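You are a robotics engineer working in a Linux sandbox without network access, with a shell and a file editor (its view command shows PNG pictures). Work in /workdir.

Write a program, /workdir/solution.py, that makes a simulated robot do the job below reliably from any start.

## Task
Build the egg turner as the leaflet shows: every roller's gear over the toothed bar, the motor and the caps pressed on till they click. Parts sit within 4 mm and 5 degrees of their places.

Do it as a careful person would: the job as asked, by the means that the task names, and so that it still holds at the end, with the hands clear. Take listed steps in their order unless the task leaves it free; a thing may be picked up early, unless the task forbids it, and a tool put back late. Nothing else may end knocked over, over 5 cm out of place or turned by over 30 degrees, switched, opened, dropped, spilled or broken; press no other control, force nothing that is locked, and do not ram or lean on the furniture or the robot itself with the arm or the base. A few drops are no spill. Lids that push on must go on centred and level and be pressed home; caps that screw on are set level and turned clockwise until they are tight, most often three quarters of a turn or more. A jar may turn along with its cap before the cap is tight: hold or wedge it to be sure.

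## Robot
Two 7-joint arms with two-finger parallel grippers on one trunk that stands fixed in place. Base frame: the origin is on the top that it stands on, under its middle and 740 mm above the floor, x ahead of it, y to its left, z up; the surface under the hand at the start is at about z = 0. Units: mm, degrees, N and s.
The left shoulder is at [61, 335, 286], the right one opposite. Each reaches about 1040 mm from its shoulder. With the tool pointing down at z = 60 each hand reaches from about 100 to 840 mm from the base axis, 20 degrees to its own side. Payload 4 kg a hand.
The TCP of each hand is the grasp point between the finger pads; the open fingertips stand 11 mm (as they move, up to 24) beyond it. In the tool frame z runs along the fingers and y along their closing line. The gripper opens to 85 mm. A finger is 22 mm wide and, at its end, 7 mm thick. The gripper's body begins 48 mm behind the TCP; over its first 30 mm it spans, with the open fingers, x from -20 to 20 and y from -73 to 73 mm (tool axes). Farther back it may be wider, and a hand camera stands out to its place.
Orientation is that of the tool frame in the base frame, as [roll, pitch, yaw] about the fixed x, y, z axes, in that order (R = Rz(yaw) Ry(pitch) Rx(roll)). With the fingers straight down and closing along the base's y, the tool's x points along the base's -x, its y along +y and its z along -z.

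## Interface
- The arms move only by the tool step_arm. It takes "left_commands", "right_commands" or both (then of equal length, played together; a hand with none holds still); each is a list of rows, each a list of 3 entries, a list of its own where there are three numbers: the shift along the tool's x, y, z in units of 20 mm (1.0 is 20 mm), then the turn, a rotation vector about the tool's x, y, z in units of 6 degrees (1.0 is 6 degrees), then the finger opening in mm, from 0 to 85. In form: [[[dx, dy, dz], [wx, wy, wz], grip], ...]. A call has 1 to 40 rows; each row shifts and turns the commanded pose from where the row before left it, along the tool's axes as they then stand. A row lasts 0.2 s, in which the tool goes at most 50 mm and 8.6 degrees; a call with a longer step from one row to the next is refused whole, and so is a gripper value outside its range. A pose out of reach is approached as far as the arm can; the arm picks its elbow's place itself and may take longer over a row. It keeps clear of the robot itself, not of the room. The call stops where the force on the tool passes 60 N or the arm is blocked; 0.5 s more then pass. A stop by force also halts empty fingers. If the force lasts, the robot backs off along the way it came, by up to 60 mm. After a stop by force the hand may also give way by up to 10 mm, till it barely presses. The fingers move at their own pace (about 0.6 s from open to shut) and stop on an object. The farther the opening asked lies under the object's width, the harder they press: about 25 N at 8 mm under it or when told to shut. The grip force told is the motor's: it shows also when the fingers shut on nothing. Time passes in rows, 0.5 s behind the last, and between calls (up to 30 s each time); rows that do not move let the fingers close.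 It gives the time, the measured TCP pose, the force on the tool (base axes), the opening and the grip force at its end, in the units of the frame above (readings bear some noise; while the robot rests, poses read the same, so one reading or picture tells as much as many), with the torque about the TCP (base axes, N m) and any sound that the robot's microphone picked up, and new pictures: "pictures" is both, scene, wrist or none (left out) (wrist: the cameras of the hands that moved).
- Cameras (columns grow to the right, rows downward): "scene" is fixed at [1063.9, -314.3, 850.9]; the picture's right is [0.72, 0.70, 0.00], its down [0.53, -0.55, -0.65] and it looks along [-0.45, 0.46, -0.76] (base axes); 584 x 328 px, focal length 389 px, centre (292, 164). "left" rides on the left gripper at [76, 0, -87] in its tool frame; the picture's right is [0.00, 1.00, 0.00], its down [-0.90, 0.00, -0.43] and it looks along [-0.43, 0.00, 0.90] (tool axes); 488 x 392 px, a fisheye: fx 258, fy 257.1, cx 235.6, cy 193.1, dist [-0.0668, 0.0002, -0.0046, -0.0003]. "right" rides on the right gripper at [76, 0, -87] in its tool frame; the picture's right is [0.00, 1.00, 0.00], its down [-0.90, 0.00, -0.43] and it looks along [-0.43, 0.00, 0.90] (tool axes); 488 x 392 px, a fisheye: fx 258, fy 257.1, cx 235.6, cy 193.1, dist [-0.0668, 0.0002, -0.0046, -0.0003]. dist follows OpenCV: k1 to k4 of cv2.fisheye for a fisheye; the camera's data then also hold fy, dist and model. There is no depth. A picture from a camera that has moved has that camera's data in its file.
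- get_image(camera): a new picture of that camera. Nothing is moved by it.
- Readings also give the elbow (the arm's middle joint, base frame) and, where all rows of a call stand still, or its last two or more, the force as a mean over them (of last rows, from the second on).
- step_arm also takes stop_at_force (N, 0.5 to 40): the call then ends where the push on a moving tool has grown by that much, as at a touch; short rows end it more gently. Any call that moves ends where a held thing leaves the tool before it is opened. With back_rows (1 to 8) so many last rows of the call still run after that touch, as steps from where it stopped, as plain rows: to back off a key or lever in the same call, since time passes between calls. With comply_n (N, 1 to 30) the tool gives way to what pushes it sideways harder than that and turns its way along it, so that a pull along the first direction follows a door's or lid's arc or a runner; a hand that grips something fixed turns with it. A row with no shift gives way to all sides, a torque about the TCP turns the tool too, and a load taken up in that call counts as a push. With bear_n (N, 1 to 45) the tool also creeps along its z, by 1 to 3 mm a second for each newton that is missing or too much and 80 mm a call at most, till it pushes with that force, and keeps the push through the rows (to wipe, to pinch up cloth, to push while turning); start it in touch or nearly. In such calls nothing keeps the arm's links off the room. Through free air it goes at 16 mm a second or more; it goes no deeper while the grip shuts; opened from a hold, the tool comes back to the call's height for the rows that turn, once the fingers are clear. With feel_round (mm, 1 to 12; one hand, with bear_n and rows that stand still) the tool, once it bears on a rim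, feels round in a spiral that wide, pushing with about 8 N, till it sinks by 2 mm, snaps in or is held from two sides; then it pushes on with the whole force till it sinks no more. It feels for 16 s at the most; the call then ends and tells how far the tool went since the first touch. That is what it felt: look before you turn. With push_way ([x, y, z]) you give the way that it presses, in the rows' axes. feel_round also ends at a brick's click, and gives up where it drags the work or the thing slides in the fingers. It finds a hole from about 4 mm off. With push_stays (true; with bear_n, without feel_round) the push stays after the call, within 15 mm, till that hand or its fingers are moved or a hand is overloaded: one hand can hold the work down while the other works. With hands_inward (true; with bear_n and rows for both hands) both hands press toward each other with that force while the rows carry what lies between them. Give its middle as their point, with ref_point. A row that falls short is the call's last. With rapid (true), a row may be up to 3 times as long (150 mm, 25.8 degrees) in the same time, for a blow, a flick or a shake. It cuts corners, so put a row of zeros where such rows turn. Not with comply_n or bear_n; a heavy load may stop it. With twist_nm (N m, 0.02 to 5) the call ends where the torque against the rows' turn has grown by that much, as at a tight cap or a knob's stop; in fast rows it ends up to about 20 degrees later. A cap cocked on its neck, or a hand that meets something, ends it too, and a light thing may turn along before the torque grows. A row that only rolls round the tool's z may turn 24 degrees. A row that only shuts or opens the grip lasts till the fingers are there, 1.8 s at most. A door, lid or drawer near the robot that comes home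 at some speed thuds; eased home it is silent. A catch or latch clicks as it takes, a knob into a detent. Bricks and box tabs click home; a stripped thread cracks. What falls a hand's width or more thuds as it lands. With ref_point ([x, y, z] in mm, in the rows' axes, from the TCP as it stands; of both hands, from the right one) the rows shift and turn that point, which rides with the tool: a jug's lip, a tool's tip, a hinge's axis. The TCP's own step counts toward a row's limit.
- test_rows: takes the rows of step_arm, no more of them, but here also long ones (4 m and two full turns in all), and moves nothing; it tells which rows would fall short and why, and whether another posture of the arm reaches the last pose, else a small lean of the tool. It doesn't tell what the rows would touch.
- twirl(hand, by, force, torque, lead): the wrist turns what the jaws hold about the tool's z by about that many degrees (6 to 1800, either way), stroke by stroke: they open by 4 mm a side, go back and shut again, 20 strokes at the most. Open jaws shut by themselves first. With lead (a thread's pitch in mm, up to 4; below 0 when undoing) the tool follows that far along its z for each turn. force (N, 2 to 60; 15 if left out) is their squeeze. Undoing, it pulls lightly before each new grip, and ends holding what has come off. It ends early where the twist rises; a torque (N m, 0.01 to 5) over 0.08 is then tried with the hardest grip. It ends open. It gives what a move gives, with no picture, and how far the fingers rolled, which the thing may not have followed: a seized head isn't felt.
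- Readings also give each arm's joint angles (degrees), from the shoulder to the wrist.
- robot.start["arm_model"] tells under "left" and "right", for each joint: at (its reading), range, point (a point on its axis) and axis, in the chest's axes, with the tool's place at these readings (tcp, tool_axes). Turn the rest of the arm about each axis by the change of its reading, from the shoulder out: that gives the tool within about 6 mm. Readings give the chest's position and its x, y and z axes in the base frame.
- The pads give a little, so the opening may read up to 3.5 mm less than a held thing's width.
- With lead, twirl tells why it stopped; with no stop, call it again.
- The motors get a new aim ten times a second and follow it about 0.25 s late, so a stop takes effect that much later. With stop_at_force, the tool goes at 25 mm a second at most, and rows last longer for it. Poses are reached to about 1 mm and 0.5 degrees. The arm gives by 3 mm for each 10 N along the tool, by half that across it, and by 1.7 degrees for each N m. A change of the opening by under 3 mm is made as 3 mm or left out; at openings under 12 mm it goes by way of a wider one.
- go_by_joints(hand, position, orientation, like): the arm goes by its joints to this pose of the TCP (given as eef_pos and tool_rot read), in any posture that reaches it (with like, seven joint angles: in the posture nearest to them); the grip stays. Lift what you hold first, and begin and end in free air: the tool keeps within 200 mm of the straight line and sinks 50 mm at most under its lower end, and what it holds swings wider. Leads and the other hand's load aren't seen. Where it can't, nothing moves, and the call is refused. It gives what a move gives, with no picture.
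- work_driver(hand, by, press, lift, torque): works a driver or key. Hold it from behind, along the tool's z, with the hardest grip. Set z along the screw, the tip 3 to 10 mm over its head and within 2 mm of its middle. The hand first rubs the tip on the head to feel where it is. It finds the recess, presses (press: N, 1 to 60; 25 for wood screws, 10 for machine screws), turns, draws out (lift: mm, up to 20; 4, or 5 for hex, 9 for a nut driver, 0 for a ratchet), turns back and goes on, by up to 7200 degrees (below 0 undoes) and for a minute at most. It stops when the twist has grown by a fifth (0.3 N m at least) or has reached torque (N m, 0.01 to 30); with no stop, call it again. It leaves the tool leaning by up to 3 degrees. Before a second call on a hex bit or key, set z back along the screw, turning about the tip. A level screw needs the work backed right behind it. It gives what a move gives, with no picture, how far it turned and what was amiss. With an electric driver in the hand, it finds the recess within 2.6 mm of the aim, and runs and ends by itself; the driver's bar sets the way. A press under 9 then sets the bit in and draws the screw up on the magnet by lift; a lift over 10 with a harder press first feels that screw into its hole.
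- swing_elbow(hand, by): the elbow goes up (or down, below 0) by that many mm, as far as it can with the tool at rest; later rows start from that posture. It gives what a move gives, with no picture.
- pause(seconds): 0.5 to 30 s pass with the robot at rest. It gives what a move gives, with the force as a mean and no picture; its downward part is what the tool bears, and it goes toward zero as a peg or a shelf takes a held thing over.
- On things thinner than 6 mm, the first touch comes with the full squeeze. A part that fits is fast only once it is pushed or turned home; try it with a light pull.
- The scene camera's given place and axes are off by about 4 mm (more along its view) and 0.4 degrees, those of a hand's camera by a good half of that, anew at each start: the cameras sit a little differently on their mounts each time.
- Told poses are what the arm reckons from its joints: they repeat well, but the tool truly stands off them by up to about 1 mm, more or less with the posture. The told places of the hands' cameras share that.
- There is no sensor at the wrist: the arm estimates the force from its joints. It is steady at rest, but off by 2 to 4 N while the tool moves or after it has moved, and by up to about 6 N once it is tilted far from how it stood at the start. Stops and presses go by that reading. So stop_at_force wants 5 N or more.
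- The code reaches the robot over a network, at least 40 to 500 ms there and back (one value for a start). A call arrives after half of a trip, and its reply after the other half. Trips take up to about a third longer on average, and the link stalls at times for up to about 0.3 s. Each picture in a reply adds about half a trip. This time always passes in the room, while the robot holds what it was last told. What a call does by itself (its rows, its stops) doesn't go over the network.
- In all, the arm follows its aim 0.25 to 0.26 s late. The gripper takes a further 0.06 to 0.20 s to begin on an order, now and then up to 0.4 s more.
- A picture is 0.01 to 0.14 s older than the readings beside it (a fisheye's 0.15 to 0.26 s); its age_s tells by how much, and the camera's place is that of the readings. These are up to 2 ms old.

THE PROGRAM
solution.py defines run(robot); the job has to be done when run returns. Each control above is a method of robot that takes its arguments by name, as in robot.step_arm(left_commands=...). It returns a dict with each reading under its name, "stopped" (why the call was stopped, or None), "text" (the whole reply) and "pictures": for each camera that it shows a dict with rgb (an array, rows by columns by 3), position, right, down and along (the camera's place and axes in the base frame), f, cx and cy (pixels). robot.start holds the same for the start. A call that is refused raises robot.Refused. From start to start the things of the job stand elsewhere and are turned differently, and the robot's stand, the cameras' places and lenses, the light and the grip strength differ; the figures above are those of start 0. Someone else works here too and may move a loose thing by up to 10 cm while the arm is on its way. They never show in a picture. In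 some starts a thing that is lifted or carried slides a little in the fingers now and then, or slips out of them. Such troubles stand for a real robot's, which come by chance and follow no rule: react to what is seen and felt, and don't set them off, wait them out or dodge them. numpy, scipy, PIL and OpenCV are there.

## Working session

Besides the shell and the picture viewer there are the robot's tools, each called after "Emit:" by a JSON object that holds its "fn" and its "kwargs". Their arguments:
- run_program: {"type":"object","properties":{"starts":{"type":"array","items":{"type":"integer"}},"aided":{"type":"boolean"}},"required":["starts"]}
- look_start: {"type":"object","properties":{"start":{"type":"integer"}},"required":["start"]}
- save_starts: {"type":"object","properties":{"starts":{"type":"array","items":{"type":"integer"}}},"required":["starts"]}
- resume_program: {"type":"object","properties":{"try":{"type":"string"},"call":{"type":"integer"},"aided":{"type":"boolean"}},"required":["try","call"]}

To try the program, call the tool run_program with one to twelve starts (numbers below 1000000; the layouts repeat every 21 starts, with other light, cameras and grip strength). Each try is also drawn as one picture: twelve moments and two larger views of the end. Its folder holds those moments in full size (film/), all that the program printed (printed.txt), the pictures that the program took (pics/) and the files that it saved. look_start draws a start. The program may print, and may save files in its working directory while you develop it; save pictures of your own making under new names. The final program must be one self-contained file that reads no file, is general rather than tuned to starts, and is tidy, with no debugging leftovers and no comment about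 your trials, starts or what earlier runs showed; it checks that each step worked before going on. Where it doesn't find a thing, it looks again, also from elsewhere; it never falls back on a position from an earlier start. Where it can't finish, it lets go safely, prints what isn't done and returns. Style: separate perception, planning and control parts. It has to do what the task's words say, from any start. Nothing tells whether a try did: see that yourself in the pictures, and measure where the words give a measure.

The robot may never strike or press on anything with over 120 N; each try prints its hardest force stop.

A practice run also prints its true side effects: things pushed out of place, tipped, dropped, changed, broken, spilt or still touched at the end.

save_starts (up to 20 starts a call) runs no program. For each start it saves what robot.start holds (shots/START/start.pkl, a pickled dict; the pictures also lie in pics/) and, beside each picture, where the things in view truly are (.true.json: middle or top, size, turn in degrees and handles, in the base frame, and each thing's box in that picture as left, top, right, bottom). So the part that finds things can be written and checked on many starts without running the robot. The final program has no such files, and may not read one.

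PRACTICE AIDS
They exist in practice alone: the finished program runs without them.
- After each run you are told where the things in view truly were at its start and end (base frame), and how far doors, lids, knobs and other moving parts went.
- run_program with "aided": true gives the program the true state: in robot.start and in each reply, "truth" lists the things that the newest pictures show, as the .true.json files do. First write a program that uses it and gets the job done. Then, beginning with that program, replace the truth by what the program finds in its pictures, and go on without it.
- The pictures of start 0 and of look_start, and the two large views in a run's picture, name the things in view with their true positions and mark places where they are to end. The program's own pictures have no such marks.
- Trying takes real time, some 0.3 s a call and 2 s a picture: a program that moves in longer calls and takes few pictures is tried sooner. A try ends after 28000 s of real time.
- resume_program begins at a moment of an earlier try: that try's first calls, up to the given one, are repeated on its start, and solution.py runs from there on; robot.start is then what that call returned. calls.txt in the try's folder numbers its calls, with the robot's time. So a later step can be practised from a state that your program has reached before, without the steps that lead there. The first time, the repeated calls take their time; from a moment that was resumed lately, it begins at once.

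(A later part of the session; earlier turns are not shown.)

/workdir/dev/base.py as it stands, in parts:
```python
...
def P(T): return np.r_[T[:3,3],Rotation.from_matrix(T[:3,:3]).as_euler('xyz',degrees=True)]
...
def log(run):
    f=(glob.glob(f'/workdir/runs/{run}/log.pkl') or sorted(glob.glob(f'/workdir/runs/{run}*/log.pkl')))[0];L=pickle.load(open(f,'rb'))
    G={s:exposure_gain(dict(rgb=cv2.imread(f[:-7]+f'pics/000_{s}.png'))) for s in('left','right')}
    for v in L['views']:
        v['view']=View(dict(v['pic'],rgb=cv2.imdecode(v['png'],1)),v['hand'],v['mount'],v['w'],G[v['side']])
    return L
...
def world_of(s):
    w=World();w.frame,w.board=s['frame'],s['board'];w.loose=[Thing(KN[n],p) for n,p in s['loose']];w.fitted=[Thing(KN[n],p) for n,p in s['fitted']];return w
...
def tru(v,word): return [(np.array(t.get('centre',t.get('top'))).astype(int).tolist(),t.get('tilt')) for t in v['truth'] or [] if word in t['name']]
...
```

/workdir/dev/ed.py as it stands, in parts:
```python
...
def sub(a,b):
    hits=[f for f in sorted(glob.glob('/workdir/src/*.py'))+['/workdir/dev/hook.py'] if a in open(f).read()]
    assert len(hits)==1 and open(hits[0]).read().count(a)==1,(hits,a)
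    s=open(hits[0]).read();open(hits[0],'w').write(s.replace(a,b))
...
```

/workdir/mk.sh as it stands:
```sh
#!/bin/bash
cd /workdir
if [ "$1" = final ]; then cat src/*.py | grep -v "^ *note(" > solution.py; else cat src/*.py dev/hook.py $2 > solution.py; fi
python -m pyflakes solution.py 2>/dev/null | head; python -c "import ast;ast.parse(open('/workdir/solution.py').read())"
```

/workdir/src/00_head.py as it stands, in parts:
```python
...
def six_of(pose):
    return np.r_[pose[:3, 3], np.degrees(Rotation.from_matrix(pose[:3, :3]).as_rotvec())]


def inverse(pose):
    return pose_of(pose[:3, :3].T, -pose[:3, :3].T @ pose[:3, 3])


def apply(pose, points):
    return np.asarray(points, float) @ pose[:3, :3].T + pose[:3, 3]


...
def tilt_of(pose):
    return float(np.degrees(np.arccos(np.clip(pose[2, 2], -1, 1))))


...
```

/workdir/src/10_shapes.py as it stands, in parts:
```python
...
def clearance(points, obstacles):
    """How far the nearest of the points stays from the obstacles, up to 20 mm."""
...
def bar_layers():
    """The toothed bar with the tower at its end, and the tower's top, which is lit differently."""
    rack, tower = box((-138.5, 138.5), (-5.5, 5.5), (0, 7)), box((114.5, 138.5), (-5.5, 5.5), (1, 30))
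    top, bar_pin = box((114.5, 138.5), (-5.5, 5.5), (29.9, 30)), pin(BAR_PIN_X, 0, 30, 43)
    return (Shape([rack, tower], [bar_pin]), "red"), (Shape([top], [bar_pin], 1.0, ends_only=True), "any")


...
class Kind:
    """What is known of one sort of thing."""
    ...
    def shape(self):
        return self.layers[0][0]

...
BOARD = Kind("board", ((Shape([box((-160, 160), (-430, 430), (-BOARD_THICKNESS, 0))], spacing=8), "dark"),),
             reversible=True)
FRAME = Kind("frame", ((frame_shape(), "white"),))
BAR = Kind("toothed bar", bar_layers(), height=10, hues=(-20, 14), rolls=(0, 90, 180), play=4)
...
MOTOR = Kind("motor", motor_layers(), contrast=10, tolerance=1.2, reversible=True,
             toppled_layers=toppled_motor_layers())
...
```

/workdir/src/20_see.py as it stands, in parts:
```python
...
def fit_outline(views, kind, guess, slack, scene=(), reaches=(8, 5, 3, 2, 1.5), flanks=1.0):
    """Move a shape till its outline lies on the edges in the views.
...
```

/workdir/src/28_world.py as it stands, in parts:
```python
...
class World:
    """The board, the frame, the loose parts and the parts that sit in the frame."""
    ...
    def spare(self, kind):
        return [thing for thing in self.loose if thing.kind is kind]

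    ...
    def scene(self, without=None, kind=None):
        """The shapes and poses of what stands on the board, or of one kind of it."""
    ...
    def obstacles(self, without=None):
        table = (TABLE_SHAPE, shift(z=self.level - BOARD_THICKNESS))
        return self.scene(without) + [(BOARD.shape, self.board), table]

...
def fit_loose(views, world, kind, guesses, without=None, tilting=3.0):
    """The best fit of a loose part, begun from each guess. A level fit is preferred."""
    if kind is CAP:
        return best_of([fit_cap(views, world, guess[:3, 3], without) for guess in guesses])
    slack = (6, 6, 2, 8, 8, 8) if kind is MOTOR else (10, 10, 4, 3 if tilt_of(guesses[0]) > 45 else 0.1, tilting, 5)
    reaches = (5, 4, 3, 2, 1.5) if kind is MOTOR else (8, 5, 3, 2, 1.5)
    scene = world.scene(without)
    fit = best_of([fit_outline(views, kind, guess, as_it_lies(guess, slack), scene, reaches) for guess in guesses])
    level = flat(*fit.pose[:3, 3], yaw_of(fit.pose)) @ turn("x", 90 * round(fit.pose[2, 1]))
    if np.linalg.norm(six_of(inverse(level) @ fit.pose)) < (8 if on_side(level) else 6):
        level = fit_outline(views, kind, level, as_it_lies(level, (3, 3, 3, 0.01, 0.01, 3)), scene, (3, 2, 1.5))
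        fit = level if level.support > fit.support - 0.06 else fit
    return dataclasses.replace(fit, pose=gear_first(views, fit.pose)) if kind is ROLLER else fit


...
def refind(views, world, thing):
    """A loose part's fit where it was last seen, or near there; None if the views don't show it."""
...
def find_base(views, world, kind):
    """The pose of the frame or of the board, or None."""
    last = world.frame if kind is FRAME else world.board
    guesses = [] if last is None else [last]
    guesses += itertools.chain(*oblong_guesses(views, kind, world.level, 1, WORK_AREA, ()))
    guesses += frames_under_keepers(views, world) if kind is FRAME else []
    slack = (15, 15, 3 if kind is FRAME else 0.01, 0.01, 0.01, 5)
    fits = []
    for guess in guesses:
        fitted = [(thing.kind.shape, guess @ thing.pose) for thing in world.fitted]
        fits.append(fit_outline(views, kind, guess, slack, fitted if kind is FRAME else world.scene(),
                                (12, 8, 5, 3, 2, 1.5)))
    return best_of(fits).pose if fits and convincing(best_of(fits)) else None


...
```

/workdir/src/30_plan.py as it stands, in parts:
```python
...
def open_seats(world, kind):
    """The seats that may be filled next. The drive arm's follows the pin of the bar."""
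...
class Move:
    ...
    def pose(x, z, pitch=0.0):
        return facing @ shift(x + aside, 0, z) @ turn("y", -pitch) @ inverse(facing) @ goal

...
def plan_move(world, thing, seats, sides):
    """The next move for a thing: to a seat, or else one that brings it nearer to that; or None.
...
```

```bash
cd /workdir; grep -n "def ways_round" -B1 -A12 src/25_find.py; grep -n "def oblong_guesses" -A42 src/25_find.py; grep -n "def on_side" -A5 src/*.py; grep -n "rolls" src/*.py; cat dev/ed.py
```

```text
92-
93:def ways_round(kind, pose):
94-    """The poses that put an oblong thing's body in the same place as this one."""
95-    turns = itertools.product((0,) if kind.reversible else (0, 180), (0, 180) if on_side(pose) else (0,))
96-    return [pose @ flat(*kind.middle, yaw) @ turn("x", roll) @ shift(*-kind.middle) for yaw, roll in turns]
97-
98-
99-def oblong_guesses(views, kind, board_z, count, area, same, roll=0):
100-    """Poses where an oblong thing may lie, from its colour alone; roll is its turn about its length."""
101-    length, width, _ = np.ptp(apply(turn("x", roll), kind.body), axis=0)
102-    top = TopMap(views, board_z + kind.height + kind.middle[2], 4 if width > 50 else 2.5, area, same)
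103-    image = tint(kind.colour, top.rgb, even=kind is not DRIVE_ARM)      # the board has that one's hue, but darker
104-    if kind.hues:
105-        image = np.maximum(image, 0) * hue_within(top.rgb, kind.hues)
99:def oblong_guesses(views, kind, board_z, count, area, same, roll=0):
100-    """Poses where an oblong thing may lie, from its colour alone; roll is its turn about its length."""
101-    length, width, _ = np.ptp(apply(turn("x", roll), kind.body), axis=0)
102-    top = TopMap(views, board_z + kind.height + kind.middle[2], 4 if width > 50 else 2.5, area, same)
103-    image = tint(kind.colour, top.rgb, even=kind is not DRIVE_ARM)      # the board has that one's hue, but darker
104-    if kind.hues:
105-        image = np.maximum(image, 0) * hue_within(top.rgb, kind.hues)
106-    yaws = np.arange(-20, 21, 1.0) if kind is BOARD else np.arange(-90, 90, 2.0 if length > 200 else 3.0)
107-    score, yaw = rectangle_scores(top, image, length, max(width, 7), yaws)
108-    guesses = []
109-    for _ in range(count):
110-        for place, cell in top.peaks(score, 1, 1):
111-            centre = flat(*place, yaw[cell])
112-            guesses.append(ways_round(kind, centre @ turn("x", roll) @ shift(*-kind.middle)))
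113-            cells = np.stack(np.indices(score.shape), -1) * top.cell + top.origin
114-            local = (cells - place[:2]) @ centre[:2, :2]
115-            score[(np.abs(local) < (0.8 * length, width / 2 + 12)).all(-1)] = 0
116-    return guesses
117-
118-
119-def motor_guesses(views, board_z, count, area, scene):
120-    """Poses where a brass spot stands between two dark screws."""
121-    top = TopMap(views, board_z + MOTOR_TOP, 1.0, area, scene)
122-    brass = top.spots(tint("yellow", top.rgb), 3.5, 13) * (top.blurred(top.seen, 5) > 0.9)
123-    brass = cv2.dilate(np.maximum(brass, 0), cv2.getStructuringElement(cv2.MORPH_ELLIPSE, (17, 17)))
124-    light = top.rgb.mean(-1) + 30
125-    screw = cv2.dilate(np.maximum(top.spots(-np.log(light), 2, 4.5, rank=4), 0), np.ones((3, 3)))
126-    yaws = np.arange(-90, 90, 3)
127-    offsets = [apply(turn("z", yaw), SCREWS[0])[:2] for yaw in yaws]
128-    pairs = np.array([top.blurred(np.minimum(top.moved(screw, o), top.moved(screw, -o)), 1) for o in offsets])
129-    return [[flat(*place[:2], board_z, yaws[pairs[:, cell[0], cell[1]].argmax()] + yaw) for yaw in (0, 45, 90, 135)]
130-            for place, cell in top.peaks(brass * (pairs.max(0) + 0.1), 25, count)]
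131-
132-
133-def edge_fields(view, colour, slack):
134-    """For twelve ways across an edge: how surely the colour falls off that way within slack pixels of each pixel."""
135-    image = cv2.GaussianBlur(view.tint(colour), (0, 0), 0.8)
136-    slopes = [np.atleast_3d(cv2.Sobel(image, cv2.CV_32F, *order)) for order in ((1, 0), (0, 1))]
137-    disc = cv2.getStructuringElement(cv2.MORPH_ELLIPSE, (2 * round(slack) + 1,) * 2)
138-    fields = []
139-    for way in heading(np.arange(0, 360, 30)).T:
140-        fall, aslant = (-a * slopes[0] - b * slopes[1] for a, b in (way, (way[1], -way[0])))
141-        fall = ((np.abs(fall) if colour == "any" else fall) - 1.5 * np.abs(aslant)).max(-1)
src/00_head.py:58:def on_side(pose):
src/00_head.py-59-    return abs(pose[2, 1]) > 0.72
src/00_head.py-60-
src/00_head.py-61-
src/00_head.py-62-def yaw_of(pose):
src/00_head.py-63-    """The heading of a pose's x axis, read off its y axis where that is level enough, so a lean doesn't matter."""
src/10_shapes.py:187:    rolls: tuple = (0,)         # the turns about its length in which a strip may come to lie
src/10_shapes.py:201:        return 90 in self.rolls
src/10_shapes.py:219:BAR = Kind("toothed bar", bar_layers(), height=10, hues=(-20, 14), rolls=(0, 90, 180), play=4)
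src/10_shapes.py:226:              height=14, hues=(195, 245), contrast=10, reversible=True, rolls=(0, 90), play=4.5)
src/10_shapes.py:228:                 height=12.5, hues=(13, 36), contrast=7, tolerance=1.0, reversible=True, rolls=(0, 90))
src/10_shapes.py:232:               height=14.5, hues=(85, 175), contrast=8, reversible=True, rolls=(0, 90), play=4)
src/28_world.py:199:            for roll in kind.rolls]
src/30_plan.py:169:    def add(width, opening, flips, places, leans, depth, final=True, rolls=(0,), base=np.eye(4), cost=0.0):
src/30_plan.py:170:        for flip, (rank, (x, z)), lean, roll in itertools.product(flips, enumerate(places), leans, rolls):
src/30_plan.py:193:        add(22, 32, both, [(-7, 0), (20, 0), (-25, 0)], (0,), 5.5, rolls=(0, 10, -10))
src/30_plan.py:194:        add(22, 32, both, [(-7, 0), (20, 0), (-25, 0)], leans[1:], 6.5, rolls=(0, 10, -10))
src/30_plan.py:220:            final=False, rolls=(0, 15, -15), base=turn("y", -90))
import glob
def sub(a,b):
    hits=[f for f in sorted(glob.glob('/workdir/src/*.py'))+['/workdir/dev/hook.py'] if a in open(f).read()]
    assert len(hits)==1 and open(hits[0]).read().count(a)==1,(hits,a)
    s=open(hits[0]).read();open(hits[0],'w').write(s.replace(a,b))
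def between(a,b,new):
    hits=[f for f in sorted(glob.glob('/workdir/src/*.py')) if a in open(f).read()]
    assert len(hits)==1,(hits,a)
    s=open(hits[0]).read();i=s.index(a);j=s.index(b,i+1) if b else len(s)
    open(hits[0],'w').write(s[:i]+new+s[j:])
```

```bash
cd /workdir/dev; cat > e.py <<'E'
from ed import *
sub('''BAR = Kind("toothed bar", bar_layers(), height=10, hues=(-20, 14), rolls=(0, 90, 180), play=4)''',
    '''BAR = Kind("toothed bar", bar_layers(), height=10, hues=(-20, 14), rolls=(0, 30, -30, 90, 180), play=4)''')
sub('''    slack = (6, 6, 2, 8, 8, 8) if kind is MOTOR else (10, 10, 4, 3 if tilt_of(guesses[0]) > 45 else 0.1, tilting, 5)
''','''    rolled = tilt_of(guesses[0]) > 45 or abs(guesses[0][2, 1]) > 0.15
    slack = (6, 6, 2, 8, 8, 8) if kind is MOTOR else (10, 10, 4, 3 if rolled else 0.1, tilting, 5)
''')
sub('''    for guess in guesses:
        fitted = [(thing.kind.shape, guess @ thing.pose) for thing in world.fitted]
        fits.append(fit_outline(views, kind, guess, slack, fitted if kind is FRAME else world.scene(),
                                (12, 8, 5, 3, 2, 1.5)))
''','''    for guess, reaches in itertools.product(guesses, ((12, 8, 5, 3, 2, 1.5), (4, 3, 2, 1.5))):
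        fitted = [(thing.kind.shape, guess @ thing.pose) for thing in world.fitted]
        fits.append(fit_outline(views, kind, guess, slack, fitted if kind is FRAME else world.scene(), reaches))
''')
E
python e.py; cd ..; cat > dev/t.py <<'E'
from base import *
from multiprocessing import Pool
import os
def one(run):
    L=log(run);V=L['views'];out=[]
    i=0
    while i<len(V)-3:
        if all(V[j]['who'][0]=='look_over' and V[j]['who'][1]=='survey' for j in range(i,i+4)): idx=list(range(i,i+4));i+=4
        else: i+=1;continue
        w=world_of(V[idx[0]]['state']);w.loose=[];vs=[V[j]['view'] for j in idx]
        t=time.process_time();p=find_base(vs,w,FRAME)
        out.append('%s %d %s %.1fs'%(run,idx[0],'None' if p is None else six_of(inverse(w.frame)@p),time.process_time()-t))
    idx=[0,1,6,7]
    if all(V[j]['who'][0]=='look_over' for j in idx):
        vs=[V[j]['view'] for j in idx]
        for j in (0,1): V[j]['view'].mount=V[5]['view'].mount
        w=World();w.frame=V[12]['state']['frame'];p=find_base(vs,w,FRAME)
        out.append('%s first %s'%(run,'None' if p is None else six_of(inverse(w.frame)@p)))
    return out
runs=['033_start726','031_start606','033_start819']
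with Pool(2) as p:
    for o in p.imap(one,runs): print('\n'.join(o))
L=log('033_start726');V=L['views']
for idx in ((28,29),(30,31),(33,34),(35,36),(37,38),(40,41)):
    vs=[V[i]['view'] for i in idx];w=world_of(V[idx[0]]['state']);th=w.spare(BAR)[0]
    t=time.process_time();f=refind(vs,w,th);print(idx,P(f.pose),'%.2f %d %.2f'%(f.support,f.seen,f.ends),'%.1fs'%(time.process_time()-t))
th.pose=f.pose;m=plan_move(w,th,open_seats(w,BAR),{'left':0,'right':1.5});print(m.side,P(th.pose@m.grasp.hold),m.seat is not None,m.grasp.cost)
E
OMP_NUM_THREADS=1 python dev/t.py 2>&1 | tail -60
```

```text
033_start726 46 [ 0.21  0.19  0.07  0.   -0.   -0.06] 3.3s
033_start726 52 [-0.51 -4.8   3.78  0.   -0.    0.13] 2.3s
033_start726 62 [-0.13 -0.21 -1.51  0.   -0.    0.14] 3.5s
033_start726 68 [ 0.53  0.25  1.21  0.   -0.   -0.03] 2.7s
033_start726 72 [ 0.21  0.05  1.49  0.   -0.   -0.14] 1.9s
033_start726 90 [-0.09 -0.24 -0.84  0.   -0.    0.07] 3.4s
033_start726 100 [ 0.28  0.43  0.2   0.   -0.    0.01] 3.0s
033_start726 first [ 2.45  0.42  4.58 -0.   -0.    0.07]
multiprocessing.pool.RemoteTraceback: 
"""
Traceback (most recent call last):
  File "/workdir/dev/t.py", line 5, in one
    L=log(run);V=L['views'];out=[]
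  File "/workdir/dev/base.py", line 27, in log
    f=(glob.glob(f'/workdir/runs/{run}/log.pkl') or sorted(glob.glob(f'/workdir/runs/{run}*/log.pkl')))[0];L=pickle.load(open(f,'rb'))
      ~~~~~~~~~~~~~~~~~~~~~~~~~~~~~~~~~~~~~~~~~~~~~~~~~~~~~~~~~~~~~~~~~~~~~~~~~~~~~~~~~~~~~~~~~~~~~~~~~^^^
IndexError: list index out of range
"""

The above exception was the direct cause of the following exception:

Traceback (most recent call last):
  File "/workdir/dev/t.py", line 22, in <module>
    for o in p.imap(one,runs): print('\n'.join(o))
             ~~~~~~^^^^^^^^^^
IndexError: list index out of range
```

```bash
cd /workdir; ls runs/*/log.pkl | tr '\n' ' ' | cut -c1-1500; cat > dev/t.py <<'E'
from base import *
from multiprocessing import Pool
import os
def one(run):
    L=log(run);V=L['views'];out=[]
    idx=[0,1,6,7]
    if all(V[j]['who'][0]=='look_over' for j in idx):
        vs=[V[j]['view'] for j in idx]
        M={v['side']:v['view'].mount for v in V}
        for j in idx: V[j]['view'].mount=M[V[j]['side']]
        w=World();w.frame=V[12]['state']['frame'];p=find_base(vs,w,FRAME)
        late=[v['state']['frame'] for v in V if v['state']['fitted']]
        ref=late[min(10,len(late)-1)] if late else w.frame
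        w.frame=p;b=find_base(vs,w,BOARD)
        out.append('%s old %s new %s board %s'%(run,six_of(inverse(ref)@V[12]['state']['frame'])[[0,1,2,5]],six_of(inverse(ref)@p)[[0,1,2,5]],six_of(inverse(V[12]['state']['board'])@b)[[0,1,2,5]]))
    return out
runs=[f.split('/')[-2] for f in sorted(glob.glob('/workdir/runs/03[023]*/log.pkl'))]
with Pool(2) as p:
    for o in p.imap(one,runs): print('\n'.join(o))
L=log('033_start726');V=L['views']
for idx in ((28,29),(30,31),(33,34),(35,36),(37,38),(40,41)):
    vs=[V[i]['view'] for i in idx];w=world_of(V[idx[0]]['state']);th=w.spare(BAR)[0]
    t=time.process_time();f=refind(vs,w,th);print(idx,P(f.pose),'%.2f %d %.2f'%(f.support,f.seen,f.ends),'%.1fs'%(time.process_time()-t))
th.pose=f.pose;m=plan_move(w,th,open_seats(w,BAR),{'left':0,'right':1.5});print(m.side,P(th.pose@m.grasp.hold),m.seat is not None,m.grasp.cost)
E
OMP_NUM_THREADS=1 python dev/t.py 2>&1 | tail -60
```

```text
runs/010_start0/log.pkl runs/011_start0/log.pkl runs/011_start14/log.pkl runs/011_start3/log.pkl runs/012_start0/log.pkl runs/012_start1/log.pkl runs/012_start10/log.pkl runs/012_start13/log.pkl runs/012_start2/log.pkl runs/012_start3/log.pkl runs/012_start4/log.pkl runs/012_start5/log.pkl runs/013_start11/log.pkl runs/013_start12/log.pkl runs/013_start15/log.pkl runs/013_start17/log.pkl runs/013_start20/log.pkl runs/013_start29/log.pkl runs/013_start35/log.pkl runs/013_start37/log.pkl runs/013_start39/log.pkl runs/013_start6/log.pkl runs/013_start7/log.pkl runs/013_start9/log.pkl runs/014_start100/log.pkl runs/014_start101/log.pkl runs/014_start102/log.pkl runs/014_start103/log.pkl runs/014_start104/log.pkl runs/014_start105/log.pkl runs/014_start106/log.pkl runs/014_start107/log.pkl runs/014_start108/log.pkl runs/014_start109/log.pkl runs/014_start110/log.pkl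 runs/014_start111/log.pkl runs/020_start105/log.pkl runs/020_start108/log.pkl runs/020_start111/log.pkl runs/020_start2005/log.pkl runs/020_start2029/log.pkl runs/020_start2057/log.pkl runs/021_start105/log.pkl runs/021_start108/log.pkl runs/021_start2005/log.pkl runs/021_start2029/log.pkl runs/022_start301/log.pkl runs/022_start304/log.pkl runs/022_start307/log.pkl runs/022_start310/log.pkl runs/022_start313/log.pkl runs/022_start316/log.pkl runs/023_start320/log.pkl runs/023_start323/log.pkl runs/023_start326/log.pkl runs/023_start329/log.pkl runs/023_start332/log.pkl runs/023_start335/log.pkl runs/024_start102/log.p
030_start811 old [-0.27 -0.58  0.51 -0.04] new [-0.27 -0.6   0.53 -0.04] board [ 0.   -0.    0.03  0.  ]
030_start815 old [ 0.68 -1.03 -0.35 -0.21] new [ 0.68 -1.03 -0.35 -0.21] board [ 0. -0.  0.  0.]
030_start819 old [ 0.9  -1.1  -0.44  0.08] new [ 0.9  -1.1  -0.44  0.08] board [-0. -0. -0.  0.]
030_start823 old [ 0.45 -0.52 -0.31 -0.07] new [ 0.45 -0.52 -0.32 -0.07] board [-0.  0. -0.  0.]
030_start827 old [-0.14 -0.81 -0.79  0.05] new [-0.14 -0.81 -0.8   0.05] board [-0.    0.   -0.01 -0.  ]
030_start831 old [ 0.02 -0.64  0.17 -0.03] new [ 0.02 -0.64  0.17 -0.03] board [-0.  0. -0.  0.]
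032_start700 old [0. 0. 0. 0.] new [ 3.01 -1.97  5.3  -0.1 ] board [2.91 4.81 5.3  0.13]
032_start703 old [0. 0. 0. 0.] new [-0. -0.  0. -0.] board [ 0. -0.  0. -0.]
032_start706 old [0. 0. 0. 0.] new [ 0.98 -0.55  2.15  0.08] board [ 0.3  -0.96  2.15  0.06]
032_start709 old [0. 0. 0. 0.] new [ 0.    0.   -0.01 -0.  ] board [ 0.   -0.   -0.01  0.  ]
033_start720 old [ 1.78 -1.25 -0.13  0.32] new [ 1.87 -1.39 -0.17  0.19] board [ 0.6  -0.81 -0.04  0.01]
033_start723 old [ 0.19 -0.89 -0.19  0.26] new [ 1.94 -1.2   3.51  0.21] board [-0.01  0.24  3.69  0.02]
033_start726 old [0. 0. 0. 0.] new [ 0.    0.   -0.01  0.  ] board [ 0.   -0.   -0.01 -0.  ]
033_start729 old [ 0.69 -0.86  0.02  0.01] new [-0.35 -0.55 -2.73  0.05] board [ 0.06 -0.01 -2.75  0.02]
033_start732 old [-0.58 -1.27  0.13  0.1 ] new [-1.48 -0.68 -0.88 -0.01] board [ 0.51 -1.16 -1.    0.13]
033_start819 old [ 0.43 -0.86  0.04  0.09] new [ 1.54 -1.2   3.32  0.05] board [-0.04 -1.23  3.28 -0.02]
(28, 29) [572.97 349.46  11.22  25.42  -0.19 174.13] 0.95 536 0.94 5.5s
(30, 31) [572.25 349.29  11.45  26.22   0.27 174.01] 0.96 443 0.92 7.1s
(33, 34) [572.54 349.28  10.99  25.04   0.15 174.17] 0.96 537 0.99 8.2s
(35, 36) [571.93 348.99  11.61  26.66   0.21 174.07] 0.99 361 1.00 5.2s
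(37, 38) [573.45 349.29  11.41  24.89  -0.04 174.12] 0.97 524 0.95 5.4s
(40, 41) [573.14 349.33  11.14  24.92   0.01 174.15] 0.99 525 0.99 7.8s
left [448.89 377.77  44.78 155.08  -0.01  -5.85] True 0.0
```

```bash
cd /workdir; cat dev/bar_hook.py | head -40; ./mk.sh dev dev/bar_hook.py
```

```text
# ---- dev: bar alone, dropped on its way several times ----
_B=dict(rng=None,left=4)
_insert=Job.insert
def _ins(s):
    arm,kind=s.active,s.held.kind
    if _B['rng'] is None: _B['rng']=np.random.default_rng(int(abs(arm.robot.start['left_eef_pos'][0])*10+abs(arm.robot.start['right_eef_pos'][1])*1000)+1)
    rng=_B['rng']
    if s.misses==0 and _B['left']>0:
        _B['left']-=1
        hand=s.world.frame@s.task.goal@inverse(s.hold)
        start,end=raised(arm.pose),raised(hand);way=[start,start]+route(arm.side,start,end)
        rows=arm._rows(way,48)
        k=int(rng.integers(min(4,len(rows)-3),max(1,min(12,len(rows)-2))));rows=rows[:k+3]
        for r in rows[k:]: r[2]=min(85,s.task.grasp.width+rng.choice([4,12]))
        arm._read(arm.robot.step_arm(**{arm.side+'_commands':rows}));arm._forget_aim()
        arm.move(grip=min(85,s.task.grasp.width+12),still=2)
        arm.move(grip=0,still=1)
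        print('  DROP',kind.name,'row',k,np.round(arm.pose[:3,3]))
        raise Trouble('dropped')
    return _insert(s)
Job.insert=_ins
_pick0=Job.pick
def _pk2(s,move,views):
    tr=[(np.round(t['centre']).astype(int).tolist(),t.get('yaw'),t.get('tilt')) for t in _LOG['views'][-1]['truth'] or [] if 'bar' in t['name']]
    print('  BAR',np.round(apply(move.thing.pose,(0,0,21.5))),'yaw %.0f tilt %.0f'%(yaw_of(move.thing.pose),tilt_of(move.thing.pose)),'true',tr)
    _pick0(s,move,views)
Job.pick=_pk2
def _mrun(s):
    try:
        s.persist(s.get_ready)
        global TROUBLES_PER_STEP,MOVES_PER_STEP
        TROUBLES_PER_STEP,MOVES_PER_STEP=16,50
        s.persist(s.advance,BAR);print('BAR DONE');print(' '*2000)
    except Trouble as t: print('GAVE UP',t)
    finally: s.retire()
Job.run=_mrun
```

Emit:
{"fn": "run_program", "kwargs": {"starts": [726,735,738,741], "aided": true}}

```text
start 726: the program ran to its end; ended at 441 s after 155 calls; force stops 0; side effects: none; picture: runs/034_start726/film.png
truly, at the start (base frame, mm): toothed bar middle [581.0, 380.0, 41.0], turned 180.0 degrees; egg roller middle [710.0, -135.0, 26.0], turned 180.0 degrees; egg roller middle [658.0, -135.0, 26.0], turned 180.0 degrees; egg roller middle [606.0, -135.0, 26.0], turned 180.0 degrees; egg roller middle [554.0, -135.0, 26.0], turned 180.0 degrees; egg roller middle [502.0, -135.0, 26.0], turned 180.0 degrees; egg roller middle [450.0, -135.0, 26.0], turned 180.0 degrees; keeper strip middle [580.0, 430.0, 23.0], turned 180.0 degrees; lane divider middle [580.0, 532.0, 24.0], turned 180.0 degrees; keeper strip middle [580.0, 482.0, 23.0], turned 180.0 degrees; lane divider middle [580.0, 578.0, 24.0], turned 180.0 degrees; drive arm middle [690.0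, 300.0, 22.0], turned 90.0 degrees; push cap middle [646.0, -20.0, 17.0], turned 83.0 degrees; push cap middle [714.0, 165.0, 17.0], turned 179.0 degrees; push cap middle [706.0, 230.0, 17.0], turned 175.0 degrees; push cap middle [730.0, 20.0, 17.0], turned 11.0 degrees
truly, at the end (base frame, mm): toothed bar middle [462.0, 176.0, 35.0], turned 90.0 degrees; egg roller middle [710.0, -135.0, 26.0], turned 180.0 degrees; egg roller middle [658.0, -135.0, 26.0], turned 180.0 degrees; egg roller middle [606.0, -135.0, 26.0], turned 180.0 degrees; egg roller middle [554.0, -135.0, 26.0], turned 180.0 degrees; egg roller middle [502.0, -135.0, 26.0], turned 180.0 degrees; egg roller middle [450.0, -135.0, 26.0], turned 180.0 degrees; keeper strip middle [580.0, 430.0, 23.0], turned 180.0 degrees; lane divider middle [580.0, 532.0, 24.0], turned 180.0 degrees; keeper strip middle [580.0, 482.0, 23.0], turned 180.0 degrees; lane divider middle [580.0, 578.0, 24.0], turned 180.0 degrees; drive arm middle [690.0, 300.0, 22.0], turned 89.0 degrees; push cap middle [646.0, -20.0, 17.0], turned 83.0 degrees; push cap middle [714.0, 165.0, 17.0], turned 179.0 degrees; push cap middle [706.0, 230.0, 17.0], turned 175.0 degrees; push cap middle [730.0, 20.0, 17.0], turned 11.0 degrees
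                                                                                                                                                                                                                                                                                                                                                                                                                                                                                                          
cpu 103

start 735: the program ran to its end; ended at 495 s after 162 calls; force stops 0; side effects: none; picture: runs/034_start735/film.png
truly, at the start (base frame, mm): toothed bar middle [581.0, 380.0, 41.0], turned 180.0 degrees; egg roller middle [710.0, -135.0, 26.0], turned 180.0 degrees; egg roller middle [658.0, -135.0, 26.0], turned 180.0 degrees; egg roller middle [606.0, -135.0, 26.0], turned 180.0 degrees; egg roller middle [554.0, -135.0, 26.0], turned 180.0 degrees; egg roller middle [502.0, -135.0, 26.0], turned 180.0 degrees; egg roller middle [450.0, -135.0, 26.0], turned 180.0 degrees; keeper strip middle [580.0, 430.0, 23.0], turned 180.0 degrees; lane divider middle [580.0, 532.0, 24.0], turned 180.0 degrees; keeper strip middle [580.0, 482.0, 23.0], turned 180.0 degrees; lane divider middle [580.0, 578.0, 24.0], turned 180.0 degrees; drive arm middle [690.0, 300.0, 22.0], turned 90.0 degrees; push cap middle [662.0, -22.0, 17.0], turned -104.0 degrees; push cap middle [609.0, -22.0, 17.0], turned 85.0 degrees; push cap middle [757.0, 59.0, 8.0], turned 86.0 degrees; push cap middle [758.0, 156.0, 8.0], turned -93.0 degrees
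truly, at the end (base frame, mm): toothed bar middle [462.0, 176.0, 35.0], turned 90.0 degrees; egg roller middle [710.0, -135.0, 26.0], turned 180.0 degrees; egg roller middle [658.0, -135.0, 26.0], turned 180.0 degrees; egg roller middle [606.0, -135.0, 26.0], turned 180.0 degrees; egg roller middle [554.0, -135.0, 26.0], turned 180.0 degrees; egg roller middle [502.0, -135.0, 26.0], turned 180.0 degrees; egg roller middle [450.0, -135.0, 26.0], turned 180.0 degrees; keeper strip middle [580.0, 430.0, 23.0], turned 180.0 degrees; lane divider middle [580.0, 532.0, 24.0], turned 180.0 degrees; keeper strip middle [580.0, 482.0, 23.0], turned 180.0 degrees; lane divider middle [580.0, 578.0, 24.0], turned 180.0 degrees; drive arm middle [690.0, 300.0, 22.0], turned 89.0 degrees; push cap middle [662.0, -22.0, 17.0], turned -104.0 degrees; push cap middle [609.0, -22.0, 17.0], turned 85.0 degrees; push cap middle [757.0, 59.0, 8.0], turned 86.0 degrees; push cap middle [758.0, 156.0, 8.0], turned -93.0 degrees
                                                                                                                                                                                                                                                                                                                                                                                                                                                                                                          
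cpu 136

start 738: the program ran to its end; ended at 370 s after 106 calls; force stops 0; side effects: none; picture: runs/034_start738/film.png
truly, at the start (base frame, mm): toothed bar middle [630.0, 330.0, 41.0], turned -180.0 degrees; egg roller middle [761.0, -185.0, 26.0], turned -180.0 degrees; egg roller middle [709.0, -185.0, 26.0], turned -180.0 degrees; egg roller middle [657.0, -185.0, 26.0], turned -180.0 degrees; egg roller middle [605.0, -185.0, 26.0], turned -180.0 degrees; egg roller middle [553.0, -185.0, 26.0], turned -180.0 degrees; egg roller middle [501.0, -185.0, 26.0], turned -180.0 degrees; keeper strip middle [630.0, 380.0, 23.0], turned -180.0 degrees; lane divider middle [630.0, 482.0, 24.0], turned -180.0 degrees; keeper strip middle [630.0, 432.0, 23.0], turned -180.0 degrees; lane divider middle [630.0, 528.0, 24.0], turned -180.0 degrees; drive arm middle [740.0, 250.0, 22.0], turned 90.0 degrees; push cap middle [765.0, -63.0, 17.0], turned -17.0 degrees; push cap middle [780.0, 156.0, 17.0], turned 160.0 degrees; push cap middle [723.0, -20.0, 17.0], turned -63.0 degrees; push cap middle [759.0, 292.0, 17.0], turned -75.0 degrees
truly, at the end (base frame, mm): toothed bar middle [512.0, 125.0, 35.0], turned 90.0 degrees; egg roller middle [761.0, -185.0, 26.0], turned 180.0 degrees; egg roller middle [709.0, -185.0, 26.0], turned 180.0 degrees; egg roller middle [657.0, -185.0, 26.0], turned 180.0 degrees; egg roller middle [605.0, -185.0, 26.0], turned 180.0 degrees; egg roller middle [553.0, -185.0, 26.0], turned 180.0 degrees; egg roller middle [501.0, -185.0, 26.0], turned 180.0 degrees; keeper strip middle [630.0, 380.0, 23.0], turned 180.0 degrees; lane divider middle [630.0, 482.0, 24.0], turned 180.0 degrees; keeper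 strip middle [630.0, 432.0, 23.0], turned 180.0 degrees; lane divider middle [630.0, 528.0, 24.0], turned 180.0 degrees; drive arm middle [741.0, 251.0, 22.0], turned 86.0 degrees; push cap middle [765.0, -63.0, 17.0], turned -17.0 degrees; push cap middle [780.0, 156.0, 17.0], turned 160.0 degrees; push cap middle [723.0, -20.0, 17.0], turned -63.0 degrees; push cap middle [759.0, 292.0, 17.0], turned -76.0 degrees
                                                                                                                                                                                                                                                                                                                                                                                                                                                                                                          
cpu 116

start 741: the program ran to its end; ended at 616 s after 184 calls; force stops 0; side effects: none; picture: runs/034_start741/film.png
truly, at the start (base frame, mm): toothed bar middle [581.0, 380.0, 41.0], turned 180.0 degrees; egg roller middle [710.0, -135.0, 26.0], turned 180.0 degrees; egg roller middle [658.0, -135.0, 26.0], turned 180.0 degrees; egg roller middle [606.0, -135.0, 26.0], turned 180.0 degrees; egg roller middle [554.0, -135.0, 26.0], turned 180.0 degrees; egg roller middle [502.0, -135.0, 26.0], turned 180.0 degrees; egg roller middle [450.0, -135.0, 26.0], turned 180.0 degrees; keeper strip middle [580.0, 430.0, 23.0], turned 180.0 degrees; lane divider middle [580.0, 532.0, 24.0], turned 180.0 degrees; keeper strip middle [580.0, 482.0, 23.0], turned 180.0 degrees; lane divider middle [580.0, 578.0, 24.0], turned 180.0 degrees; drive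 arm middle [690.0, 300.0, 22.0], turned 90.0 degrees; push cap middle [682.0, 48.0, 17.0], turned 35.0 degrees; push cap middle [619.0, -22.0, 17.0], turned -114.0 degrees; push cap middle [719.0, 50.0, 17.0], turned 53.0 degrees; push cap middle [739.0, 86.0, 17.0], turned 126.0 degrees
truly, at the end (base frame, mm): toothed bar middle [462.0, 177.0, 35.0], turned 90.0 degrees; egg roller middle [710.0, -135.0, 26.0], turned 180.0 degrees; egg roller middle [658.0, -135.0, 26.0], turned 180.0 degrees; egg roller middle [606.0, -135.0, 26.0], turned 180.0 degrees; egg roller middle [554.0, -135.0, 26.0], turned 180.0 degrees; egg roller middle [502.0, -135.0, 26.0], turned 180.0 degrees; egg roller middle [450.0, -135.0, 26.0], turned 180.0 degrees; keeper strip middle [580.0, 430.0, 23.0], turned 180.0 degrees; lane divider middle [580.0, 532.0, 24.0], turned 180.0 degrees; keeper strip middle [580.0, 482.0, 23.0], turned 180.0 degrees; lane divider middle [580.0, 578.0, 24.0], turned 180.0 degrees; drive arm middle [694.0, 309.0, 22.0], turned 61.0 degrees; push cap middle [682.0, 48.0, 17.0], turned 35.0 degrees; push cap middle [619.0, -22.0, 17.0], turned -114.0 degrees; push cap middle [719.0, 50.0, 17.0], turned 53.0 degrees; push cap middle [739.0, 86.0, 17.0], turned 126.0 degrees
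                                                                                                                                                                                                                                                                                                                                                                                                                                                                                                          
cpu 193
```

```bash
cd /workdir; for s in 726 735 738 741; do echo == $s; grep -E "BAR|DROP|Trouble|GAVE" runs/034_start$s/printed.txt | cut -c1-130 | grep -v "dropped"; done; ./mk.sh dev dev/drop2_hook.py; cat dev/drop2_hook.py | head -40
```

```text
== 726
  BAR [582. 381.  41.] yaw -180 tilt 0 true [([581, 380, 41], 180.0, 0)]
  DROP toothed bar row 9 [461. 321. 140.]
  BAR [512. 189.  31.] yaw -88 tilt 167 true [([512, 188, 29], 92.0, 167)]
  BAR [585. 362.  19.] yaw 178 tilt 111 true [([585, 361, 19], 178.0, 111)]
  BAR [582. 381.  41.] yaw -179 tilt 0 true [([581, 381, 41], -179.0, 0)]
  DROP toothed bar row 5 [459. 350. 140.]
  BAR [577. 338.  40.] yaw 166 tilt 16 true [([577, 337, 40], 167.0, 16)]
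  DROP toothed bar row 8 [437. 338. 139.]
  BAR [588. 369.  14.] yaw 173 tilt 90 true [([589, 368, 15], 173.0, 90)]
  BAR [582. 394.  41.] yaw 180 tilt 0 true [([581, 393, 41], 180.0, 0)]
  DROP toothed bar row 6 [460. 347. 141.]
  BAR [583. 339.  15.] yaw 153 tilt 113 true [([582, 338, 14], 153.0, 113)]
Trouble: the left arm didn't arrive: stopped in row 4 (left hand): the held thing left the tool; the commanded pose is now the mea
  BAR [574. 340.  16.] yaw 154 tilt 97 true [([574, 339, 16], 154.0, 100)]
  BAR [581. 393.  41.] yaw 179 tilt 0 true [([580, 393, 41], 179.0, 0)]
BAR DONE
== 735
  BAR [582. 380.  41.] yaw 180 tilt 0 true [([581, 380, 41], 180.0, 0)]
  DROP toothed bar row 10 [462. 314. 140.]
  BAR [514. 197.  38.] yaw 117 tilt 2 true [([514, 199, 38], 117.0, 3)]
  DROP toothed bar row 4 [462. 301. 140.]
  BAR [501. 192.   2.] yaw -75 tilt 177 true [([503, 190, 37], 105.0, 4)]
  BAR [584. 372.  41.] yaw 179 tilt 0 true [([583, 372, 41], 179.0, 0)]
  DROP toothed bar row 6 [460. 338. 139.]
  BAR [594. 326.  14.] yaw 158 tilt 112 true [([595, 325, 14], 158.0, 114)]
Trouble: the fingers met something over the toothed bar.
  BAR [595. 325.  15.] yaw 158 tilt 115 true [([595, 325, 14], 158.0, 114)]
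Trouble: the fingers met something over the toothed bar.
  BAR [594. 325.  14.] yaw 158 tilt 112 true [([595, 325, 14], 158.0, 114)]
Trouble: the fingers met something over the toothed bar.
  BAR [594. 325.  14.] yaw 158 tilt 114 true [([595, 325, 14], 158.0, 113)]
  BAR [688. 231.  17.] yaw 120 tilt 90 true [([689, 230, 16], 120.0, 92)]
  BAR [581. 380.  41.] yaw -179 tilt 0 true [([580, 380, 41], -179.0, 0)]
  DROP toothed bar row 11 [462. 314. 140.]
  BAR [536. 211.  63.] yaw 117 tilt 47 true [([536, 211, 63], 104.0, 45)]
  BAR [580. 379.  41.] yaw 180 tilt 0 true [([579, 379, 41], 180.0, 0)]
BAR DONE
== 738
  BAR [632. 331.  41.] yaw 180 tilt 0 true [([630, 330, 41], -180.0, 0)]
  DROP toothed bar row 6 [509. 295. 140.]
  BAR [633. 273.  24.] yaw 160 tilt 93 true [([633, 272, 24], 160.0, 95)]
  BAR [632. 347.  41.] yaw -180 tilt 0 true [([631, 346, 41], -180.0, 0)]
  DROP toothed bar row 5 [508. 310. 140.]
  BAR [619. 281.  42.] yaw 165 tilt 5 true [([618, 281, 41], 165.0, 4)]
  DROP toothed bar row 6 [500. 275. 140.]
  BAR [592. 186.  79.] yaw 134 tilt 10 true [([591, 186, 79], 135.0, 10)]
  DROP toothed bar row 4 [518. 256. 140.]
  BAR [573. 142.  37.] yaw 119 tilt 1 true [([572, 142, 37], 119.0, 2)]
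BAR DONE
== 741
  BAR [583. 380.  41.] yaw -180 tilt 0 true [([581, 380, 41], 180.0, 0)]
  DROP toothed bar row 7 [460. 337. 140.]
  BAR [592. 325.  23.] yaw 152 tilt 77 true [([591, 326, 23], 151.0, 78)]
  BAR [583. 393.  40.] yaw 180 tilt 0 true [([581, 393, 41], 179.0, 0)]
  DROP toothed bar row 11 [463. 309. 140.]
  BAR [474. 195.  16.] yaw 108 tilt 108 true [([475, 195, 16], 108.0, 114)]
Trouble: the fingers met something over the toothed bar.
  BAR [474. 195.  15.] yaw 108 tilt 113 true [([475, 195, 16], 108.0, 114)]
Trouble: the fingers met something over the toothed bar.
  BAR [475. 195.  15.] yaw 108 tilt 113 true [([475, 195, 16], 108.0, 114)]
Trouble: the fingers met something over the toothed bar.
  BAR [474. 195.  15.] yaw 109 tilt 114 true [([475, 195, 16], 108.0, 114)]
  BAR [581. 357.  20.] yaw 180 tilt 101 true [([581, 357, 21], 180.0, 104)]
  BAR [583. 379.  40.] yaw -180 tilt 0 true [([581, 380, 41], -180.0, 0)]
  DROP toothed bar row 9 [462. 325. 140.]
  BAR [518. 232.  36.] yaw -82 tilt 165 true [([523, 232, 37], 99.0, 157)]
  BAR [584. 366.  18.] yaw 173 tilt 111 true [([583, 366, 19], 173.0, 111)]
  BAR [582. 378.  40.] yaw 180 tilt 0 true [([580, 378, 41], 180.0, 0)]
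  DROP toothed bar row 8 [460. 332. 140.]
  BAR [558. 315.  20.] yaw 164 tilt 87 true [([557, 316, 21], 163.0, 84)]
  BAR [582. 377.  40.] yaw 180 tilt 0 true [([580, 377, 41], 180.0, 0)]
BAR DONE


# ---- dev: drops on purpose, during the first rise ----
_DROP=dict(rng=None,left={})
_CHANCE={BAR:1,ROLLER:2,KEEPER:1,CAP:2,MOTOR:1,DRIVE_ARM:1,DIVIDER:1}
_insert=Job.insert
def _ins(s):
    arm,kind=s.active,s.held.kind
    if _DROP['rng'] is None: _DROP['rng']=np.random.default_rng(int(abs(arm.robot.start['left_eef_pos'][0])*10+abs(arm.robot.start['right_eef_pos'][1])*1000)+1);_DROP['left']=dict(_CHANCE)
    rng=_DROP['rng']
    if s.misses==0 and not s.slid and _DROP['left'][kind]>0 and (kind not in (ROLLER,CAP) or rng.random()<0.6):
        _DROP['left'][kind]-=1
        hand=s.world.frame@s.task.goal@inverse(s.hold)
        if kind in (CAP,MOTOR):
            lift=shift(z=68-apply(s.task.goal,kind.shape.corners)[:,2].min())
            way=low_route(s.world,arm.side,arm.pose,lift@hand,(lift@hand)[2,3]-s.world.frame[2,3]-68)
        else:
            start,end=raised(arm.pose),raised(hand);way=[start,start]+route(arm.side,start,end)
        rows=arm._rows(way,48)
        k=int(rng.integers(0,max(1,min(10,len(rows)-3))));rows=rows[:k+3]
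        for r in rows[k:]: r[2]=min(85,s.task.grasp.width+rng.choice([4,12]))
        arm._read(arm.robot.step_arm(**{arm.side+'_commands':rows}));arm._forget_aim()
        arm.move(grip=min(85,s.task.grasp.width+12),still=2)
        arm.move(grip=0,still=1)
        print('  DROP',kind.name,'row',k,np.round(arm.pose[:3,3]))
        raise Trouble('dropped')
    return _insert(s)
Job.insert=_ins

_persist=Job.persist
def _per(s,action,*a):
    try: _persist(s,action,*a)
    except Trouble as t:
        print('GAVE UP',action.__name__,[x.name for x in a])
        if s.task: s.retire()
        if a and a[0] in (BAR,MOTOR):
            th=Thing(a[0],None);s.world.loose=[t for t in s.world.loose if t.kind is not a[0]]+[th];s.world.fit(th,SEATS[a[0]][0])
            _DROP['skip']=True
Job.persist=_per
_cb=Job.centre_bar
```

```bash
cd /workdir; cat > dev/t.py <<'E'
from base import *
from multiprocessing import Pool
def one(run):
    L=log(run);V=L['views'];out=[]
    for i,v in enumerate(V):
        if v['who'][0]=='pick':
            w=world_of(v['state']);th=w.spare(BAR)[0]
            out.append('%s %d %s tilt %.0f true %s room %.1f'%(run,i,np.round(th.pose[:3,3]),tilt_of(th.pose),tru(v,'bar'),clearance(apply(th.pose,BAR.shape.skin),w.obstacles(th))))
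    return out
with Pool(2) as p:
    for o in p.imap(one,['034_start726','034_start735','034_start738','034_start741']): print('\n'.join(o))
E
OMP_NUM_THREADS=1 python dev/t.py 2>&1 | tail -60; grep -n "def clearance" -A14 src/*.py
```

```text
034_start726 14 [582. 381.  20.] tilt 0 true [([581, 380, 41], 0)] room 1.2
034_start726 19 [512. 184.  52.] tilt 167 true [([512, 188, 29], 167)] room -18.6
034_start726 24 [586. 382.  27.] tilt 111 true [([585, 361, 19], 111)] room 0.4
034_start726 27 [582. 381.  19.] tilt 0 true [([581, 381, 41], 0)] room 0.6
034_start726 32 [577. 332.  19.] tilt 16 true [([577, 337, 40], 16)] room -0.1
034_start726 37 [586. 348.  14.] tilt 90 true [([589, 368, 15], 90)] room -0.8
034_start726 40 [582. 394.  20.] tilt 0 true [([581, 393, 41], 0)] room 1.2
034_start726 45 [574. 321.  23.] tilt 113 true [([582, 338, 14], 113)] room -0.6
034_start726 48 [564. 321.  19.] tilt 97 true [([574, 339, 16], 100)] room -2.0
034_start726 51 [581. 393.  19.] tilt 0 true [([580, 393, 41], 0)] room 0.8
034_start735 14 [582. 380.  20.] tilt 0 true [([581, 380, 41], 0)] room 0.3
034_start735 17 [514. 197.  17.] tilt 2 true [([514, 199, 38], 3)] room -0.7
034_start735 22 [501. 191.  24.] tilt 177 true [([503, 190, 37], 4)] room -22.2
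034_start735 27 [584. 372.  20.] tilt 0 true [([583, 372, 41], 0)] room 0.3
034_start735 32 [587. 307.  22.] tilt 112 true [([595, 325, 14], 114)] room -0.3
034_start735 35 [588. 307.  24.] tilt 115 true [([595, 325, 14], 114)] room -1.1
034_start735 38 [587. 306.  22.] tilt 112 true [([595, 325, 14], 114)] room -1.7
034_start735 41 [587. 307.  23.] tilt 114 true [([595, 325, 14], 113)] room -0.6
034_start735 44 [670. 220.  17.] tilt 90 true [([689, 230, 16], 92)] room -1.3
034_start735 47 [581. 380.  20.] tilt 0 true [([580, 380, 41], 0)] room 0.6
034_start735 52 [520. 211.  48.] tilt 47 true [([536, 211, 63], 45)] room -0.3
034_start735 55 [580. 379.  19.] tilt 0 true [([579, 379, 41], 0)] room 0.1
034_start738 14 [632. 331.  19.] tilt 0 true [([630, 330, 41], 0)] room 0.7
034_start738 19 [625. 253.  25.] tilt 93 true [([633, 272, 24], 95)] room -0.2
034_start738 22 [632. 347.  19.] tilt 0 true [([631, 346, 41], 0)] room 0.8
034_start738 27 [621. 281.  20.] tilt 5 true [([618, 281, 41], 4)] room 0.1
034_start738 32 [593. 189.  58.] tilt 10 true [([591, 186, 79], 10)] room 0.8
034_start738 35 [573. 143.  16.] tilt 1 true [([572, 142, 37], 2)] room -0.0
034_start741 14 [583. 380.  19.] tilt 0 true [([581, 380, 41], 0)] room -0.2
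034_start741 19 [582. 307.  18.] tilt 77 true [([591, 326, 23], 78)] room -3.1
034_start741 22 [583. 393.  19.] tilt 0 true [([581, 393, 41], 0)] room -0.8
034_start741 25 [493. 202.  23.] tilt 108 true [([475, 195, 16], 114)] room -1.0
034_start741 28 [493. 201.  24.] tilt 113 true [([475, 195, 16], 114)] room -0.4
034_start741 31 [493. 201.  24.] tilt 113 true [([475, 195, 16], 114)] room -1.3
034_start741 34 [493. 201.  24.] tilt 114 true [([475, 195, 16], 114)] room -1.0
034_start741 37 [582. 378.  24.] tilt 101 true [([581, 357, 21], 104)] room -2.3
034_start741 40 [583. 379.  19.] tilt 0 true [([581, 380, 41], 0)] room -0.5
034_start741 45 [518. 227.  56.] tilt 165 true [([523, 232, 37], 157)] room -19.2
034_start741 50 [586. 386.  26.] tilt 111 true [([583, 366, 19], 111)] room -1.0
034_start741 53 [582. 378.  19.] tilt 0 true [([580, 378, 41], 0)] room -0.5
034_start741 58 [564. 336.  19.] tilt 87 true [([557, 316, 21], 84)] room -4.2
034_start741 61 [582. 377.  19.] tilt 0 true [([580, 377, 41], 0)] room -0.7
src/10_shapes.py:78:def clearance(points, obstacles):
src/10_shapes.py-79-    """How far the nearest of the points stays from the obstacles, up to 20 mm."""
src/10_shapes.py-80-    least = 20.0
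src/10_shapes.py-81-    for shape, pose in obstacles:
src/10_shapes.py-82-        local = apply(inverse(pose), points)
src/10_shapes.py-83-        local = local[((local > shape.low - least) & (local < shape.high + least)).all(1)]
src/10_shapes.py-84-        if len(local):
src/10_shapes.py-85-            least = min(least, shape.distance(local).min())
src/10_shapes.py-86-    return least
src/10_shapes.py-87-
src/10_shapes.py-88-
src/10_shapes.py-89-# The frame's x runs toward the motor's platform and its y toward the rear wall.
src/10_shapes.py-90-FLOOR, WALL_TOP, PIN_TOP = 3.0, 33.0, 51.0
src/10_shapes.py-91-NOTCHES = (-90, -54, -18, 18, 54, 90)
src/10_shapes.py-92-SLOTS = (-30, 20)
```

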